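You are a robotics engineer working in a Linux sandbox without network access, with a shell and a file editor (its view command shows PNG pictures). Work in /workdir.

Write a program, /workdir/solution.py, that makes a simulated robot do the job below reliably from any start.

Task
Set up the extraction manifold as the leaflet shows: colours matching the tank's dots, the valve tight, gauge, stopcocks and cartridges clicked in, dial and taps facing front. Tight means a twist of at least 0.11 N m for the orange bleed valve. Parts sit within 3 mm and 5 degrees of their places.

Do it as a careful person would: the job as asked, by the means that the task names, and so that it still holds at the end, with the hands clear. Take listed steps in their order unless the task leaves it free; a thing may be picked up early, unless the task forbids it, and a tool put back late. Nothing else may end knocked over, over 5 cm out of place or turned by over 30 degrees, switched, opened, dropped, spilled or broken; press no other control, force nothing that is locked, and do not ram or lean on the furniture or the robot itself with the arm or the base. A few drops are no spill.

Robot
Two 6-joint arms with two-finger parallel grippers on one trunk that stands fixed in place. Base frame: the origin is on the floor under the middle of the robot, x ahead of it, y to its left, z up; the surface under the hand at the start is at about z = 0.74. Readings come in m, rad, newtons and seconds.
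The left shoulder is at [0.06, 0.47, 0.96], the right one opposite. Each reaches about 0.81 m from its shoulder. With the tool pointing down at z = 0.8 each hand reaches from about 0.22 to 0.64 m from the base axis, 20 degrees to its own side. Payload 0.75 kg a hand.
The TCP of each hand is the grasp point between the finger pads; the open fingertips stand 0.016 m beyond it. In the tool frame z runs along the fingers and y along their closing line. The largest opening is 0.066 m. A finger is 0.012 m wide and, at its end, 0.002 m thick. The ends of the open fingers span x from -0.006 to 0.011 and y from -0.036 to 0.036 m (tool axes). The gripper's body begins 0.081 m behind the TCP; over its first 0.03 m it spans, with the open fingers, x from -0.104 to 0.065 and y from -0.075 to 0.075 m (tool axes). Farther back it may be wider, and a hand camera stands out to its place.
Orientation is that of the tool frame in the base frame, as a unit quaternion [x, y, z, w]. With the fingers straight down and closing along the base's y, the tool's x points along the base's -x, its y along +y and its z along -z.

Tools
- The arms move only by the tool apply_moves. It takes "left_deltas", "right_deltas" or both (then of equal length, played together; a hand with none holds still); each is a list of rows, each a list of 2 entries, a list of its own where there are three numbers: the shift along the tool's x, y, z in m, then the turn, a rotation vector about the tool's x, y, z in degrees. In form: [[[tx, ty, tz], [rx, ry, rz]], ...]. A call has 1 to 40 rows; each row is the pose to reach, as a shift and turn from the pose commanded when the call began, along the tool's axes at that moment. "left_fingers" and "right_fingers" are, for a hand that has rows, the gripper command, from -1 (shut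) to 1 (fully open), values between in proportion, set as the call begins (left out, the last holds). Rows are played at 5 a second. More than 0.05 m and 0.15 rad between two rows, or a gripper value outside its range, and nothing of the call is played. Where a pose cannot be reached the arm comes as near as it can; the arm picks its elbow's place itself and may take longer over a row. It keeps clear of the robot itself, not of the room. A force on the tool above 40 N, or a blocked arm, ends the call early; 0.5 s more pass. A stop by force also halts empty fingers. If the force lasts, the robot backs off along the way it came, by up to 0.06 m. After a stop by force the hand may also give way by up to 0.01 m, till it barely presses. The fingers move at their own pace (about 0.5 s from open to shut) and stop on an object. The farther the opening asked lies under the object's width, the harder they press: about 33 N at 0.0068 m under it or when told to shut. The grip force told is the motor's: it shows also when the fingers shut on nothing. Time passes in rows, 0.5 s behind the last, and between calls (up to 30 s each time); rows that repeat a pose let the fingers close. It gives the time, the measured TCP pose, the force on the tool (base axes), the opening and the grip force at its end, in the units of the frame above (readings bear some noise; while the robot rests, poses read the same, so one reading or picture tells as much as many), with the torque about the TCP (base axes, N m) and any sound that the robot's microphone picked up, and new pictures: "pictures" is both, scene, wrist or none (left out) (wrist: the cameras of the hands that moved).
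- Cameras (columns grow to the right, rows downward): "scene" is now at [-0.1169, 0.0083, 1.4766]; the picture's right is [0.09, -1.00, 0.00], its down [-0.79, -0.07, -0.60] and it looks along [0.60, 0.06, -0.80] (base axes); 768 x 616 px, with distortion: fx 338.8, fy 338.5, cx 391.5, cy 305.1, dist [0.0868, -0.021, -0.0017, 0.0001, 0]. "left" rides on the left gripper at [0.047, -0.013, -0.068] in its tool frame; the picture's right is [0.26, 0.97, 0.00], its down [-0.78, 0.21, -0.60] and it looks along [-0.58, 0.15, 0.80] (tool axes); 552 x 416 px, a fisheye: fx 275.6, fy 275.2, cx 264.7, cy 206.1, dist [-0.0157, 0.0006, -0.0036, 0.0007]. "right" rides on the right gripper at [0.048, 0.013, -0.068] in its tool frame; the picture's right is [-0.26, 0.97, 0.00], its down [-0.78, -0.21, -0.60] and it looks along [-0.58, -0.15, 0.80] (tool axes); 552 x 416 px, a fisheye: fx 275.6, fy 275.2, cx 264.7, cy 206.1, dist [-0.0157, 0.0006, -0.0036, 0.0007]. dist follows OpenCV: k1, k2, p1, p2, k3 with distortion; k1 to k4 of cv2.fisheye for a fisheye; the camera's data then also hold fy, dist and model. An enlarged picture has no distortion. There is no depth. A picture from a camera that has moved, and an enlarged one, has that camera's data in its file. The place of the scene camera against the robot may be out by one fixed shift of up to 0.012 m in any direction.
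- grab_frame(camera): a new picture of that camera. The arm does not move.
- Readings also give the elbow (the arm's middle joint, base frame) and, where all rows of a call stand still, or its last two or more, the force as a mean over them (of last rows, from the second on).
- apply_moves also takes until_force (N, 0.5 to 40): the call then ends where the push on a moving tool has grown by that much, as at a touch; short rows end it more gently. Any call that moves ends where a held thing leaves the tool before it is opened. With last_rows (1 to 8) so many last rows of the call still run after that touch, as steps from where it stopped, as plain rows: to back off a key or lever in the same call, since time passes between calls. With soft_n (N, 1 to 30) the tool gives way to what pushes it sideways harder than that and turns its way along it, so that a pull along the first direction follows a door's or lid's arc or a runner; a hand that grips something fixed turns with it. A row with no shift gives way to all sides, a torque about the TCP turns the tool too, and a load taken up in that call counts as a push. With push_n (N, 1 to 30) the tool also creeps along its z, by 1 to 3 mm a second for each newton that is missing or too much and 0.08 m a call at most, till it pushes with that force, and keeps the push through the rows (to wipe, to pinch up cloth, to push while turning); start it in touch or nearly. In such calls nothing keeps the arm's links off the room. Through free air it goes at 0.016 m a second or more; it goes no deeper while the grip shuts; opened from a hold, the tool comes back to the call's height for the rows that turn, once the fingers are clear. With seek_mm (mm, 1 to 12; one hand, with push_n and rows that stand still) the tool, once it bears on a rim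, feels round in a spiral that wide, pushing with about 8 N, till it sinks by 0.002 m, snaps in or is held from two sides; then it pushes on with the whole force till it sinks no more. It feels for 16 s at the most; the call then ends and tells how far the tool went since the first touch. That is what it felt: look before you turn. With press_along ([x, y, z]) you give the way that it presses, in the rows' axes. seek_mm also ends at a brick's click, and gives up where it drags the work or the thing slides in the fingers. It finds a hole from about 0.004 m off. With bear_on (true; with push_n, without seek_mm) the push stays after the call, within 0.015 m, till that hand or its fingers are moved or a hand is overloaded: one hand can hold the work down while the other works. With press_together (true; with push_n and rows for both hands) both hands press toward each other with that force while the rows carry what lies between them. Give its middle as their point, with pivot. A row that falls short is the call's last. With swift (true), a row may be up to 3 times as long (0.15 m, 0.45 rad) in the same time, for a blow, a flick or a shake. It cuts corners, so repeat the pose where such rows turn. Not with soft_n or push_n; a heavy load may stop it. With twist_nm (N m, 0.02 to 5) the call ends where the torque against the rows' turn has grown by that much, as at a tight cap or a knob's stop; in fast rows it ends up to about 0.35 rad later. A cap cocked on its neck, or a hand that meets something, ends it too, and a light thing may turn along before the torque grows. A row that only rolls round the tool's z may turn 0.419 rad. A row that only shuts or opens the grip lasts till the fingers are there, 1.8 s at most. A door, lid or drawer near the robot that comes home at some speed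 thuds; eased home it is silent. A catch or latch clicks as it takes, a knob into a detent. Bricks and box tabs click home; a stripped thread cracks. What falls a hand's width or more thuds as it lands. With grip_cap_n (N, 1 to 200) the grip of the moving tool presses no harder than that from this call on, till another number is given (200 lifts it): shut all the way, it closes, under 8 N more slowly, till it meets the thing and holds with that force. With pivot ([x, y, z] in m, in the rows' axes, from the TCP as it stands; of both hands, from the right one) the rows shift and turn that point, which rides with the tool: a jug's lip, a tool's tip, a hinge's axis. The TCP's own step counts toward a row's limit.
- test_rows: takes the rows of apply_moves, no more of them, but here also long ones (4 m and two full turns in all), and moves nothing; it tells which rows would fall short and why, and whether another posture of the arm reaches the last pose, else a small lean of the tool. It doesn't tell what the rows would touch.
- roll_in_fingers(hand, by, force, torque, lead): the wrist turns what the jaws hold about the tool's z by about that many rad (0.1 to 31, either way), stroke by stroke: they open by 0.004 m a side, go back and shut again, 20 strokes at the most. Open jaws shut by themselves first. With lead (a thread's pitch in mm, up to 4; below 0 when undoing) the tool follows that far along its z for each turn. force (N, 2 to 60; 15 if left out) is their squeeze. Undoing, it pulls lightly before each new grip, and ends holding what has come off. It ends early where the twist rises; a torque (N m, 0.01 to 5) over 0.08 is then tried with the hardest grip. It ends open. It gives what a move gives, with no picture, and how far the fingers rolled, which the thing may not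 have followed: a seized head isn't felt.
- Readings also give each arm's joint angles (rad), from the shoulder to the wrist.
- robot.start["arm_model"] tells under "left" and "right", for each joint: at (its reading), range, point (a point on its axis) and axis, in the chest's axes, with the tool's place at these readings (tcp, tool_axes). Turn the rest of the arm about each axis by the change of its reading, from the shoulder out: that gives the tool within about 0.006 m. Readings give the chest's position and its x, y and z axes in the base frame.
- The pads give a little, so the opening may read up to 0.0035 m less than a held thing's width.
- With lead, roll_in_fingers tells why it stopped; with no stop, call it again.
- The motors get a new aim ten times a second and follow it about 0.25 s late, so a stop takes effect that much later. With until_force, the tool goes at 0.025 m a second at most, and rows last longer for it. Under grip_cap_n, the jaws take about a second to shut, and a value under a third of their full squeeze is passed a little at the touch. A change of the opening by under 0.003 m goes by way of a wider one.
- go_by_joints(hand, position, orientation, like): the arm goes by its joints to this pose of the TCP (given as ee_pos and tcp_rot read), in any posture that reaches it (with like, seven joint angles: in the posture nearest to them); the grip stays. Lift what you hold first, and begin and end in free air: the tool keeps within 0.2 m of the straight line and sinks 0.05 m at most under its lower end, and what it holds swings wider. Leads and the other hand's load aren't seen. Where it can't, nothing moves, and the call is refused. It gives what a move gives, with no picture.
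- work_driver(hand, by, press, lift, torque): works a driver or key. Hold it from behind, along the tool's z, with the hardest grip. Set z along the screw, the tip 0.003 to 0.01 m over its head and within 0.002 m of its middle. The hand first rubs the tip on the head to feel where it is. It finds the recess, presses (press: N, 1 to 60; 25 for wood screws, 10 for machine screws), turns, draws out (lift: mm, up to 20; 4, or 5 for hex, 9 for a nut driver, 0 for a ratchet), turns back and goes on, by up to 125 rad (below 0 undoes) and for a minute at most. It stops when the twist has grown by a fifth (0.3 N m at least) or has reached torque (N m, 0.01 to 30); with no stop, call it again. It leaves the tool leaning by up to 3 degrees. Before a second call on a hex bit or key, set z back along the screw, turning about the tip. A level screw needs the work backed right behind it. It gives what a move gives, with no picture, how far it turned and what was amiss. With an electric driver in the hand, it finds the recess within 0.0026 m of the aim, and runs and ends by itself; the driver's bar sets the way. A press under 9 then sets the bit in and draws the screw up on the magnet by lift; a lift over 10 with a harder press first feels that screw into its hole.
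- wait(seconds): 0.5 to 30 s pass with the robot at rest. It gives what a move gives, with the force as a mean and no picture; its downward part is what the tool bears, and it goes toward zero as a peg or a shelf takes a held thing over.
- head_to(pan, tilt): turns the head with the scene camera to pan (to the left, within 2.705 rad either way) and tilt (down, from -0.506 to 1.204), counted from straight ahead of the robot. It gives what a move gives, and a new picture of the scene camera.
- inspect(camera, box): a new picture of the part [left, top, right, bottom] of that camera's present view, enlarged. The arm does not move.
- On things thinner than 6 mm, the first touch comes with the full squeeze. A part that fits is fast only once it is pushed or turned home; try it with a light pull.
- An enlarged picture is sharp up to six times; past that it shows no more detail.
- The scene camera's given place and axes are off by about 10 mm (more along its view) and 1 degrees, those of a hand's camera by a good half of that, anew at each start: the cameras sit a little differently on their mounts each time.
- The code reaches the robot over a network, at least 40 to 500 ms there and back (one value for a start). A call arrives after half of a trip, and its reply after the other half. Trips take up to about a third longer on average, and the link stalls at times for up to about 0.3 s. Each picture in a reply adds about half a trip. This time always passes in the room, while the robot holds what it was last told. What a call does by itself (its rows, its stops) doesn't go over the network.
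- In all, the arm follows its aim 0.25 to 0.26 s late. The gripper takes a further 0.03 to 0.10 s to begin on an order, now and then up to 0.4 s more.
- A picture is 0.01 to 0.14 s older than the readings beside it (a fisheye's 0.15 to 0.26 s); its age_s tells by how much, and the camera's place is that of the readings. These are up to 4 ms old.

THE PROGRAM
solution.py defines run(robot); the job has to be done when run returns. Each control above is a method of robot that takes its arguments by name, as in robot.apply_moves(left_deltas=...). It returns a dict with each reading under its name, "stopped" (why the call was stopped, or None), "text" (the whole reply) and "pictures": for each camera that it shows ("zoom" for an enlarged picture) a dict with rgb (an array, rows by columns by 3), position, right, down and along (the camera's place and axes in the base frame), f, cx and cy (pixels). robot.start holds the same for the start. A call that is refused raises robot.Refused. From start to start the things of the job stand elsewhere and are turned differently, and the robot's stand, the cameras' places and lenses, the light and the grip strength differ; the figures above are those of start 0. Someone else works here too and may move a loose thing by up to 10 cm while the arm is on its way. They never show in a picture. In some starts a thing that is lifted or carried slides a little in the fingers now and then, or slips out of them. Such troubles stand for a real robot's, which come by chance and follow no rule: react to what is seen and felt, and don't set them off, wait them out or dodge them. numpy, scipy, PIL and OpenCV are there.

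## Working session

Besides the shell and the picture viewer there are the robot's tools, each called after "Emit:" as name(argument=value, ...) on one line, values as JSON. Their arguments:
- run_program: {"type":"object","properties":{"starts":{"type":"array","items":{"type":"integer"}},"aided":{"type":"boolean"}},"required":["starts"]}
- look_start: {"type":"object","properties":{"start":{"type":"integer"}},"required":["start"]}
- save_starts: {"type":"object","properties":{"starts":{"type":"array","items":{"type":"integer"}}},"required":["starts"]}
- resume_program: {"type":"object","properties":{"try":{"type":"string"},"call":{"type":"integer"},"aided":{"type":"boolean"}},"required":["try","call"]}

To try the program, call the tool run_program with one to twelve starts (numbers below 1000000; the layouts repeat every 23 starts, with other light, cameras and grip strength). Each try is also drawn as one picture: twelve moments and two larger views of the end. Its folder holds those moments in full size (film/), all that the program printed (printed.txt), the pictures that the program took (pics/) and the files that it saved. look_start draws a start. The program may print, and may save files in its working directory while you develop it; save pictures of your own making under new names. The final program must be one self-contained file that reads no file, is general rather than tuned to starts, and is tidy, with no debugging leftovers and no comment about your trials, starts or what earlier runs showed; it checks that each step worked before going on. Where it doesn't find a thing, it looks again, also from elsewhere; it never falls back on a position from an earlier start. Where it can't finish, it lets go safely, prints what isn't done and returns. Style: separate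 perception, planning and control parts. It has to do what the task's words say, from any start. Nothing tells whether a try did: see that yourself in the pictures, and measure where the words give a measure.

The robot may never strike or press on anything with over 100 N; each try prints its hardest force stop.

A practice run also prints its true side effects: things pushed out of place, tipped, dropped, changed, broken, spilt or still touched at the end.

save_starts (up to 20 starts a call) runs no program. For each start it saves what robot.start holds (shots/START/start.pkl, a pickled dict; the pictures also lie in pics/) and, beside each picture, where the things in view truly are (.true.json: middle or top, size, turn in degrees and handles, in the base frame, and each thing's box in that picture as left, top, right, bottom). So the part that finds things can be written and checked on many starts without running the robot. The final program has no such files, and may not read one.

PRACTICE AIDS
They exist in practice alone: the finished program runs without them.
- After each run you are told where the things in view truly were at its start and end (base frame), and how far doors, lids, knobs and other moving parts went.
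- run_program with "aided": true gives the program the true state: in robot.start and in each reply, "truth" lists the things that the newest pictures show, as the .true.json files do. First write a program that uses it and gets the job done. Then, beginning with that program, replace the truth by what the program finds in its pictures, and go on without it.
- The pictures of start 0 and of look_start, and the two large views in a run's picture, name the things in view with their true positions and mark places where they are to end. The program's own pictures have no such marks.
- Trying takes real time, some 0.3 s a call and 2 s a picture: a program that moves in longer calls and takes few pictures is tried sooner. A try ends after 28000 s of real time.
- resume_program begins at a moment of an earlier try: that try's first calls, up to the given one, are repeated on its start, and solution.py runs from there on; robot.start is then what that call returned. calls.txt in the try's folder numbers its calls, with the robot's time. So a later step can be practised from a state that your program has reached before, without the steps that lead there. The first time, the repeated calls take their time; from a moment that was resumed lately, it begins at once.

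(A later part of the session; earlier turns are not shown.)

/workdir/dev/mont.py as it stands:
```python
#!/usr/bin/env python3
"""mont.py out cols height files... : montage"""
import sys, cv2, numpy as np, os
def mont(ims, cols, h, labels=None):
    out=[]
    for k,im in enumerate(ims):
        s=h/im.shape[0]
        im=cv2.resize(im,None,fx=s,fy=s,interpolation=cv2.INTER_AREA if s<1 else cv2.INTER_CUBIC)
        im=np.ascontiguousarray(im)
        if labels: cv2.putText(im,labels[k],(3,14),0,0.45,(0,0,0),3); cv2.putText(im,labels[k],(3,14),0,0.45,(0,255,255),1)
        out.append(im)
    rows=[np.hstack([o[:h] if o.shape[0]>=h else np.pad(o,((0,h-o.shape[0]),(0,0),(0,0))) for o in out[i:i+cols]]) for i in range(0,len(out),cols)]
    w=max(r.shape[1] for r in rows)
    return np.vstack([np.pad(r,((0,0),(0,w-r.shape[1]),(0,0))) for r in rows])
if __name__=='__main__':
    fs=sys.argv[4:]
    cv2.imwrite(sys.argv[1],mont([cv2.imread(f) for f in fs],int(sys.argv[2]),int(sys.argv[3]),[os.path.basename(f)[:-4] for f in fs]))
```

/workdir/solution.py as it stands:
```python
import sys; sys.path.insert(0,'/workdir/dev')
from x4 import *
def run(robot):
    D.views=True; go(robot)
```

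Emit:
run_program(starts=[12,13,14,15,16,17,18,19])

```text
start 12: the program ran to its end; ended at 1416 s after 1027 calls; force stops 0; side effects: none; picture: runs/048_start12/film.png
truly, at the start (base frame, m): white tube rack middle [0.388, 0.347, 0.794], turned -100.0 degrees; cream manifold lid middle [0.575, 0.314, 0.772], turned 166.0 degrees; red collection tube middle [0.533, -0.397, 0.787], turned -90.0 degrees; yellow collection tube middle [0.533, -0.289, 0.787], turned -90.0 degrees; green collection tube middle [0.533, -0.451, 0.787], turned -90.0 degrees; blue collection tube middle [0.533, -0.343, 0.787], turned -90.0 degrees; red stopcock middle [0.327, -0.349, 0.755], turned -102.0 degrees; red extraction cartridge middle [0.473, -0.451, 0.786], turned -90.0 degrees; yellow stopcock middle [0.354, -0.451, 0.766], turned -90.0 degrees; yellow extraction cartridge middle [0.473, -0.397, 0.786], turned -90.0 degrees; green stopcock middle [0.354, -0.289, 0.766], turned -90.0 degrees; green extraction cartridge middle [0.473, -0.343, 0.786], turned -90.0 degrees; blue stopcock middle [0.354, -0.397, 0.766], turned -90.0 degrees; blue extraction cartridge middle [0.493, -0.296, 0.759], turned 155.0 degrees; vacuum gauge middle [0.414, -0.424, 0.78], turned -90.0 degrees; orange bleed valve middle [0.414, -0.316, 0.765], turned -90.0 degrees
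truly, at the end (base frame, m): white tube rack middle [0.485, -0.041, 0.798], turned 90.0 degrees; cream manifold lid middle [0.486, -0.039, 0.868], turned -90.0 degrees; red collection tube middle [0.485, 0.041, 0.795], turned -121.0 degrees; yellow collection tube middle [0.486, 0.001, 0.795], turned -45.0 degrees; green collection tube middle [0.485, -0.082, 0.795], turned -76.0 degrees; blue collection tube middle [0.485, -0.123, 0.795], turned -15.0 degrees; red stopcock middle [0.481, 0.043, 0.879], turned -87.0 degrees; red extraction cartridge middle [0.485, 0.043, 0.923], turned -163.0 degrees; yellow stopcock middle [0.481, 0.002, 0.879], turned -89.0 degrees; yellow extraction cartridge middle [0.485, 0.002, 0.923], turned -149.0 degrees; green stopcock middle [0.482, -0.08, 0.879], turned -89.0 degrees; green extraction cartridge middle [0.486, -0.08, 0.923], turned -89.0 degrees; blue stopcock middle [0.482, -0.121, 0.879], turned -89.0 degrees; blue extraction cartridge middle [0.486, -0.121, 0.923], turned -175.0 degrees; vacuum gauge middle [0.485, -0.198, 0.811], turned -90.0 degrees; orange bleed valve middle [0.484, 0.118, 0.796], turned -90.0 degrees
The manifold is set up.

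start 13: the program ran to its end; ended at 1827 s after 1089 calls; force stops 0; side effects: none; picture: runs/048_start13/film.png
truly, at the start (base frame, m): white tube rack middle [0.366, 0.099, 0.784], turned 115.0 degrees; cream manifold lid middle [0.596, 0.341, 0.772], turned 125.0 degrees; red collection tube middle [0.599, -0.348, 0.787], turned -91.0 degrees; yellow collection tube middle [0.601, -0.24, 0.787], turned -91.0 degrees; green collection tube middle [0.598, -0.402, 0.787], turned -91.0 degrees; blue collection tube middle [0.6, -0.294, 0.787], turned -91.0 degrees; red stopcock middle [0.44, -0.301, 0.765], turned 130.0 degrees; red extraction cartridge middle [0.523, -0.417, 0.759], turned 67.0 degrees; yellow stopcock middle [0.419, -0.398, 0.766], turned -91.0 degrees; yellow extraction cartridge middle [0.539, -0.347, 0.786], turned -91.0 degrees; green stopcock middle [0.422, -0.237, 0.766], turned -91.0 degrees; green extraction cartridge middle [0.54, -0.293, 0.786], turned -91.0 degrees; blue stopcock middle [0.42, -0.344, 0.766], turned -91.0 degrees; blue extraction cartridge middle [0.541, -0.239, 0.786], turned -91.0 degrees; vacuum gauge middle [0.48, -0.373, 0.78], turned -91.0 degrees; orange bleed valve middle [0.482, -0.265, 0.765], turned -91.0 degrees
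truly, at the end (base frame, m): white tube rack middle [0.537, 0.009, 0.798], turned 90.0 degrees; cream manifold lid middle [0.534, 0.009, 0.868], turned -90.0 degrees; red collection tube middle [0.537, 0.09, 0.795], turned 46.0 degrees; yellow collection tube middle [0.537, 0.05, 0.795], turned 15.0 degrees; green collection tube middle [0.537, -0.032, 0.795], turned -91.0 degrees; blue collection tube middle [0.537, -0.074, 0.795], turned 164.0 degrees; red stopcock middle [0.53, 0.091, 0.879], turned -90.0 degrees; red extraction cartridge middle [0.534, 0.091, 0.923], turned 175.0 degrees; yellow stopcock middle [0.53, 0.05, 0.879], turned -92.0 degrees; yellow extraction cartridge middle [0.534, 0.05, 0.923], turned -155.0 degrees; green stopcock middle [0.531, -0.032, 0.879], turned -90.0 degrees; green extraction cartridge middle [0.535, -0.032, 0.923], turned -91.0 degrees; blue stopcock middle [0.531, -0.073, 0.879], turned -87.0 degrees; blue extraction cartridge middle [0.535, -0.073, 0.923], turned -43.0 degrees; vacuum gauge middle [0.535, -0.148, 0.811], turned -90.0 degrees; orange bleed valve middle [0.532, 0.168, 0.796], turned -67.0 degrees
yellow stopcock: it did not click
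The manifold is set up.

start 14: the program ran to its end; ended at 1823 s after 1045 calls; force stops 0; side effects: none; picture: runs/048_start14/film.png
truly, at the start (base frame, m): white tube rack middle [0.363, 0.227, 0.79], turned 130.0 degrees; cream manifold lid middle [0.612, 0.364, 0.771], turned -3.0 degrees; red collection tube middle [0.583, -0.297, 0.787], turned -90.0 degrees; yellow collection tube middle [0.583, -0.189, 0.787], turned -90.0 degrees; green collection tube middle [0.583, -0.351, 0.787], turned -90.0 degrees; blue collection tube middle [0.583, -0.243, 0.787], turned -90.0 degrees; red stopcock middle [0.404, -0.243, 0.766], turned -90.0 degrees; red extraction cartridge middle [0.523, -0.351, 0.786], turned -90.0 degrees; yellow stopcock middle [0.424, -0.366, 0.765], turned -169.0 degrees; yellow extraction cartridge middle [0.523, -0.297, 0.786], turned -90.0 degrees; green stopcock middle [0.404, -0.189, 0.766], turned -90.0 degrees; green extraction cartridge middle [0.523, -0.243, 0.786], turned -90.0 degrees; blue stopcock middle [0.404, -0.297, 0.766], turned -90.0 degrees; blue extraction cartridge middle [0.523, -0.189, 0.786], turned -90.0 degrees; vacuum gauge middle [0.464, -0.324, 0.78], turned -90.0 degrees; orange bleed valve middle [0.479, -0.235, 0.76], turned -30.0 degrees
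truly, at the end (base frame, m): white tube rack middle [0.533, 0.06, 0.798], turned -89.0 degrees; cream manifold lid middle [0.625, 0.366, 0.77], turned -1.0 degrees; red collection tube middle [0.533, 0.142, 0.795], turned -76.0 degrees; yellow collection tube middle [0.533, 0.101, 0.795], turned -29.0 degrees; green collection tube middle [0.534, 0.019, 0.795], turned -149.0 degrees; blue collection tube middle [0.534, -0.022, 0.795], turned -59.0 degrees; red stopcock middle [0.404, -0.243, 0.766], turned -90.0 degrees; red extraction cartridge middle [0.523, -0.351, 0.786], turned -90.0 degrees; yellow stopcock middle [0.424, -0.366, 0.765], turned -169.0 degrees; yellow extraction cartridge middle [0.523, -0.297, 0.786], turned -90.0 degrees; green stopcock middle [0.404, -0.189, 0.766], turned -90.0 degrees; green extraction cartridge middle [0.523, -0.243, 0.786], turned -90.0 degrees; blue stopcock middle [0.404, -0.297, 0.766], turned -90.0 degrees; blue extraction cartridge middle [0.523, -0.189, 0.786], turned -90.0 degrees; vacuum gauge middle [0.535, -0.097, 0.811], turned -89.0 degrees; orange bleed valve middle [0.529, 0.219, 0.796], turned -54.0 degrees
valve: it did not stay where it was put
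valve: it is not seen where it was
valve: it is not seen where it was
valve: it did not go down
valve: it did not go down
lid: it is not found
lid: it is not found
lid: it is not found
lid: it is not found

start 15: the program ran to its end; ended at 1645 s after 1091 calls; force stops 0; side effects: none; picture: runs/048_start15/film.png
truly, at the start (base frame, m): white tube rack middle [0.425, 0.297, 0.794], turned 89.0 degrees; cream manifold lid middle [0.716, 0.37, 0.769], turned 92.0 degrees; red collection tube middle [0.636, -0.354, 0.787], turned -89.0 degrees; yellow collection tube middle [0.635, -0.246, 0.787], turned -89.0 degrees; green collection tube middle [0.637, -0.408, 0.787], turned -89.0 degrees; blue collection tube middle [0.636, -0.3, 0.787], turned -89.0 degrees; red stopcock middle [0.457, -0.302, 0.766], turned -89.0 degrees; red extraction cartridge middle [0.577, -0.409, 0.786], turned -89.0 degrees; yellow stopcock middle [0.458, -0.41, 0.766], turned -89.0 degrees; yellow extraction cartridge middle [0.576, -0.355, 0.786], turned -89.0 degrees; green stopcock middle [0.456, -0.248, 0.766], turned -89.0 degrees; green extraction cartridge middle [0.576, -0.301, 0.786], turned -89.0 degrees; blue stopcock middle [0.457, -0.356, 0.766], turned -89.0 degrees; blue extraction cartridge middle [0.575, -0.247, 0.786], turned -89.0 degrees; vacuum gauge middle [0.503, -0.391, 0.78], turned -132.0 degrees; orange bleed valve middle [0.51, -0.291, 0.765], turned 161.0 degrees
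truly, at the end (base frame, m): white tube rack middle [0.584, 0.011, 0.798], turned -89.0 degrees; cream manifold lid middle [0.583, 0.012, 0.868], turned -89.0 degrees; red collection tube middle [0.584, 0.093, 0.795], turned -26.0 degrees; yellow collection tube middle [0.584, 0.052, 0.795], turned -16.0 degrees; green collection tube middle [0.585, -0.03, 0.795], turned -134.0 degrees; blue collection tube middle [0.585, -0.071, 0.795], turned -58.0 degrees; red stopcock middle [0.578, 0.094, 0.879], turned -89.0 degrees; red extraction cartridge middle [0.582, 0.094, 0.923], turned -103.0 degrees; yellow stopcock middle [0.578, 0.053, 0.879], turned -90.0 degrees; yellow extraction cartridge middle [0.582, 0.053, 0.923], turned -138.0 degrees; green stopcock middle [0.58, -0.029, 0.879], turned -89.0 degrees; green extraction cartridge middle [0.584, -0.029, 0.923], turned -134.0 degrees; blue stopcock middle [0.581, -0.07, 0.879], turned -88.0 degrees; blue extraction cartridge middle [0.585, -0.07, 0.923], turned -133.0 degrees; vacuum gauge middle [0.585, -0.147, 0.811], turned -90.0 degrees; orange bleed valve middle [0.579, 0.169, 0.796], turned -170.0 degrees
The manifold is set up.

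start 16: the program ran to its end; ended at 1603 s after 1177 calls; force stops 0; side effects: none; picture: runs/048_start16/film.png
truly, at the start (base frame, m): white tube rack middle [0.394, 0.191, 0.791], turned 110.0 degrees; cream manifold lid middle [0.588, 0.272, 0.772], turned -81.0 degrees; red collection tube middle [0.648, -0.447, 0.787], turned -83.0 degrees; yellow collection tube middle [0.635, -0.339, 0.787], turned -83.0 degrees; green collection tube middle [0.654, -0.5, 0.787], turned -83.0 degrees; blue collection tube middle [0.642, -0.393, 0.787], turned -83.0 degrees; red stopcock middle [0.464, -0.414, 0.766], turned -83.0 degrees; red extraction cartridge middle [0.594, -0.507, 0.786], turned -83.0 degrees; yellow stopcock middle [0.476, -0.521, 0.766], turned -83.0 degrees; yellow extraction cartridge middle [0.588, -0.453, 0.786], turned -83.0 degrees; green stopcock middle [0.458, -0.36, 0.766], turned -83.0 degrees; green extraction cartridge middle [0.582, -0.4, 0.786], turned -83.0 degrees; blue stopcock middle [0.47, -0.467, 0.766], turned -83.0 degrees; blue extraction cartridge middle [0.576, -0.346, 0.786], turned -83.0 degrees; vacuum gauge middle [0.533, -0.487, 0.78], turned -83.0 degrees; orange bleed valve middle [0.52, -0.38, 0.765], turned -83.0 degrees
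truly, at the end (base frame, m): white tube rack middle [0.586, -0.091, 0.798], turned 90.0 degrees; cream manifold lid middle [0.586, -0.089, 0.868], turned -90.0 degrees; red collection tube middle [0.586, -0.009, 0.795], turned 8.0 degrees; yellow collection tube middle [0.585, -0.05, 0.795], turned -53.0 degrees; green collection tube middle [0.587, -0.132, 0.795], turned -82.0 degrees; blue collection tube middle [0.587, -0.173, 0.795], turned -97.0 degrees; red stopcock middle [0.581, -0.007, 0.879], turned -88.0 degrees; red extraction cartridge middle [0.585, -0.007, 0.923], turned -126.0 degrees; yellow stopcock middle [0.581, -0.048, 0.879], turned -89.0 degrees; yellow extraction cartridge middle [0.585, -0.048, 0.923], turned -141.0 degrees; green stopcock middle [0.582, -0.13, 0.879], turned -90.0 degrees; green extraction cartridge middle [0.586, -0.13, 0.923], turned -97.0 degrees; blue stopcock middle [0.582, -0.171, 0.879], turned -89.0 degrees; blue extraction cartridge middle [0.586, -0.171, 0.923], turned -52.0 degrees; vacuum gauge middle [0.585, -0.248, 0.811], turned -91.0 degrees; orange bleed valve middle [0.583, 0.068, 0.796], turned -38.0 degrees
The manifold is set up.

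start 17: the program ran to its end; ended at 1696 s after 1174 calls; force stops 0; side effects: none; picture: runs/048_start17/film.png
truly, at the start (base frame, m): white tube rack middle [0.366, 0.284, 0.79], turned 90.0 degrees; cream manifold lid middle [0.539, 0.439, 0.772], turned 117.0 degrees; red collection tube middle [0.632, -0.357, 0.787], turned -94.0 degrees; yellow collection tube middle [0.639, -0.25, 0.787], turned -94.0 degrees; green collection tube middle [0.628, -0.411, 0.787], turned -94.0 degrees; blue collection tube middle [0.635, -0.303, 0.787], turned -94.0 degrees; red stopcock middle [0.457, -0.292, 0.766], turned -94.0 degrees; red extraction cartridge middle [0.568, -0.407, 0.786], turned -94.0 degrees; yellow stopcock middle [0.45, -0.399, 0.766], turned -94.0 degrees; yellow extraction cartridge middle [0.554, -0.363, 0.759], turned -139.0 degrees; green stopcock middle [0.459, -0.254, 0.765], turned 92.0 degrees; green extraction cartridge middle [0.576, -0.299, 0.786], turned -94.0 degrees; blue stopcock middle [0.468, -0.319, 0.755], turned 153.0 degrees; blue extraction cartridge middle [0.579, -0.246, 0.786], turned -94.0 degrees; vacuum gauge middle [0.511, -0.376, 0.78], turned -94.0 degrees; orange bleed valve middle [0.519, -0.269, 0.765], turned -94.0 degrees
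truly, at the end (base frame, m): white tube rack middle [0.585, 0.01, 0.798], turned -89.0 degrees; cream manifold lid middle [0.584, 0.012, 0.868], turned -89.0 degrees; red collection tube middle [0.584, 0.092, 0.795], turned -46.0 degrees; yellow collection tube middle [0.584, 0.05, 0.795], turned -47.0 degrees; green collection tube middle [0.586, -0.031, 0.795], turned -18.0 degrees; blue collection tube middle [0.586, -0.072, 0.796], turned -51.0 degrees; red stopcock middle [0.578, 0.094, 0.879], turned -90.0 degrees; red extraction cartridge middle [0.582, 0.094, 0.923], turned 9.0 degrees; yellow stopcock middle [0.579, 0.053, 0.879], turned -90.0 degrees; yellow extraction cartridge middle [0.583, 0.053, 0.923], turned 96.0 degrees; green stopcock middle [0.58, -0.029, 0.879], turned -90.0 degrees; green extraction cartridge middle [0.584, -0.029, 0.923], turned -59.0 degrees; blue stopcock middle [0.581, -0.07, 0.879], turned -92.0 degrees; blue extraction cartridge middle [0.585, -0.07, 0.923], turned -57.0 degrees; vacuum gauge middle [0.585, -0.147, 0.811], turned -89.0 degrees; orange bleed valve middle [0.58, 0.169, 0.796], turned -80.0 degrees
red stopcock: there is no room for the hand as it holds the part
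The manifold is set up.

start 18: the program ran to its end; ended at 1885 s after 1205 calls; force stops 0; side effects: none; picture: runs/048_start18/film.png
truly, at the start (base frame, m): white tube rack middle [0.431, 0.258, 0.792], turned -66.0 degrees; cream manifold lid middle [0.646, 0.443, 0.772], turned 46.0 degrees; red collection tube middle [0.635, -0.297, 0.787], turned -89.0 degrees; yellow collection tube middle [0.633, -0.189, 0.787], turned -89.0 degrees; green collection tube middle [0.636, -0.351, 0.787], turned -89.0 degrees; blue collection tube middle [0.634, -0.243, 0.787], turned -89.0 degrees; red stopcock middle [0.455, -0.246, 0.766], turned -89.0 degrees; red extraction cartridge middle [0.576, -0.352, 0.786], turned -89.0 degrees; yellow stopcock middle [0.457, -0.354, 0.766], turned -89.0 degrees; yellow extraction cartridge middle [0.575, -0.298, 0.786], turned -89.0 degrees; green stopcock middle [0.441, -0.2, 0.765], turned 137.0 degrees; green extraction cartridge middle [0.584, -0.266, 0.786], turned 117.0 degrees; blue stopcock middle [0.444, -0.316, 0.765], turned 96.0 degrees; blue extraction cartridge middle [0.573, -0.19, 0.786], turned -89.0 degrees; vacuum gauge middle [0.516, -0.326, 0.78], turned -89.0 degrees; orange bleed valve middle [0.515, -0.218, 0.765], turned -89.0 degrees
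truly, at the end (base frame, m): white tube rack middle [0.583, 0.06, 0.798], turned -89.0 degrees; cream manifold lid middle [0.582, 0.061, 0.868], turned -89.0 degrees; red collection tube middle [0.581, 0.143, 0.795], turned 48.0 degrees; yellow collection tube middle [0.583, 0.101, 0.795], turned 2.0 degrees; green collection tube middle [0.584, 0.019, 0.795], turned -133.0 degrees; blue collection tube middle [0.584, -0.022, 0.795], turned -43.0 degrees; red stopcock middle [0.576, 0.143, 0.879], turned -90.0 degrees; red extraction cartridge middle [0.58, 0.143, 0.923], turned -168.0 degrees; yellow stopcock middle [0.577, 0.102, 0.879], turned -89.0 degrees; yellow extraction cartridge middle [0.581, 0.102, 0.923], turned -14.0 degrees; green stopcock middle [0.579, 0.02, 0.879], turned -89.0 degrees; green extraction cartridge middle [0.583, 0.02, 0.923], turned -167.0 degrees; blue stopcock middle [0.58, -0.021, 0.879], turned -87.0 degrees; blue extraction cartridge middle [0.584, -0.021, 0.923], turned -27.0 degrees; vacuum gauge middle [0.585, -0.097, 0.811], turned -89.0 degrees; orange bleed valve middle [0.577, 0.218, 0.796], turned -59.0 degrees
rack: it is not seen where it was
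green stopcock: the fingers did not shut on it
The manifold is set up.

start 19: the program ran to its end; ended at 1596 s after 1018 calls; force stops 0; side effects: none; picture: runs/048_start19/film.png
truly, at the start (base frame, m): white tube rack middle [0.274, 0.177, 0.79], turned 93.0 degrees; cream manifold lid middle [0.568, 0.322, 0.771], turned 106.0 degrees; red collection tube middle [0.533, -0.397, 0.787], turned -90.0 degrees; yellow collection tube middle [0.533, -0.289, 0.787], turned -90.0 degrees; green collection tube middle [0.533, -0.451, 0.787], turned -90.0 degrees; blue collection tube middle [0.533, -0.343, 0.787], turned -90.0 degrees; red stopcock middle [0.354, -0.343, 0.766], turned -90.0 degrees; red extraction cartridge middle [0.473, -0.451, 0.786], turned -90.0 degrees; yellow stopcock middle [0.354, -0.451, 0.766], turned -90.0 degrees; yellow extraction cartridge middle [0.473, -0.397, 0.786], turned -90.0 degrees; green stopcock middle [0.354, -0.289, 0.766], turned -90.0 degrees; green extraction cartridge middle [0.473, -0.343, 0.786], turned -90.0 degrees; blue stopcock middle [0.354, -0.397, 0.766], turned -90.0 degrees; blue extraction cartridge middle [0.473, -0.289, 0.786], turned -90.0 degrees; vacuum gauge middle [0.414, -0.424, 0.78], turned -90.0 degrees; orange bleed valve middle [0.429, -0.298, 0.765], turned -10.0 degrees
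truly, at the end (base frame, m): white tube rack middle [0.486, -0.039, 0.798], turned 90.0 degrees; cream manifold lid middle [0.485, -0.038, 0.868], turned -90.0 degrees; red collection tube middle [0.486, 0.043, 0.795], turned -16.0 degrees; yellow collection tube middle [0.487, 0.002, 0.795], turned 14.0 degrees; green collection tube middle [0.487, -0.079, 0.795], turned -61.0 degrees; blue collection tube middle [0.487, -0.121, 0.795], turned -16.0 degrees; red stopcock middle [0.481, 0.044, 0.879], turned -89.0 degrees; red extraction cartridge middle [0.485, 0.044, 0.923], turned 179.0 degrees; yellow stopcock middle [0.481, 0.003, 0.879], turned -89.0 degrees; yellow extraction cartridge middle [0.485, 0.003, 0.923], turned 45.0 degrees; green stopcock middle [0.482, -0.08, 0.879], turned -88.0 degrees; green extraction cartridge middle [0.486, -0.079, 0.923], turned -45.0 degrees; blue stopcock middle [0.482, -0.12, 0.879], turned -90.0 degrees; blue extraction cartridge middle [0.486, -0.12, 0.923], turned -47.0 degrees; vacuum gauge middle [0.485, -0.198, 0.811], turned -90.0 degrees; orange bleed valve middle [0.483, 0.118, 0.796], turned 33.0 degrees
The manifold is set up.
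```

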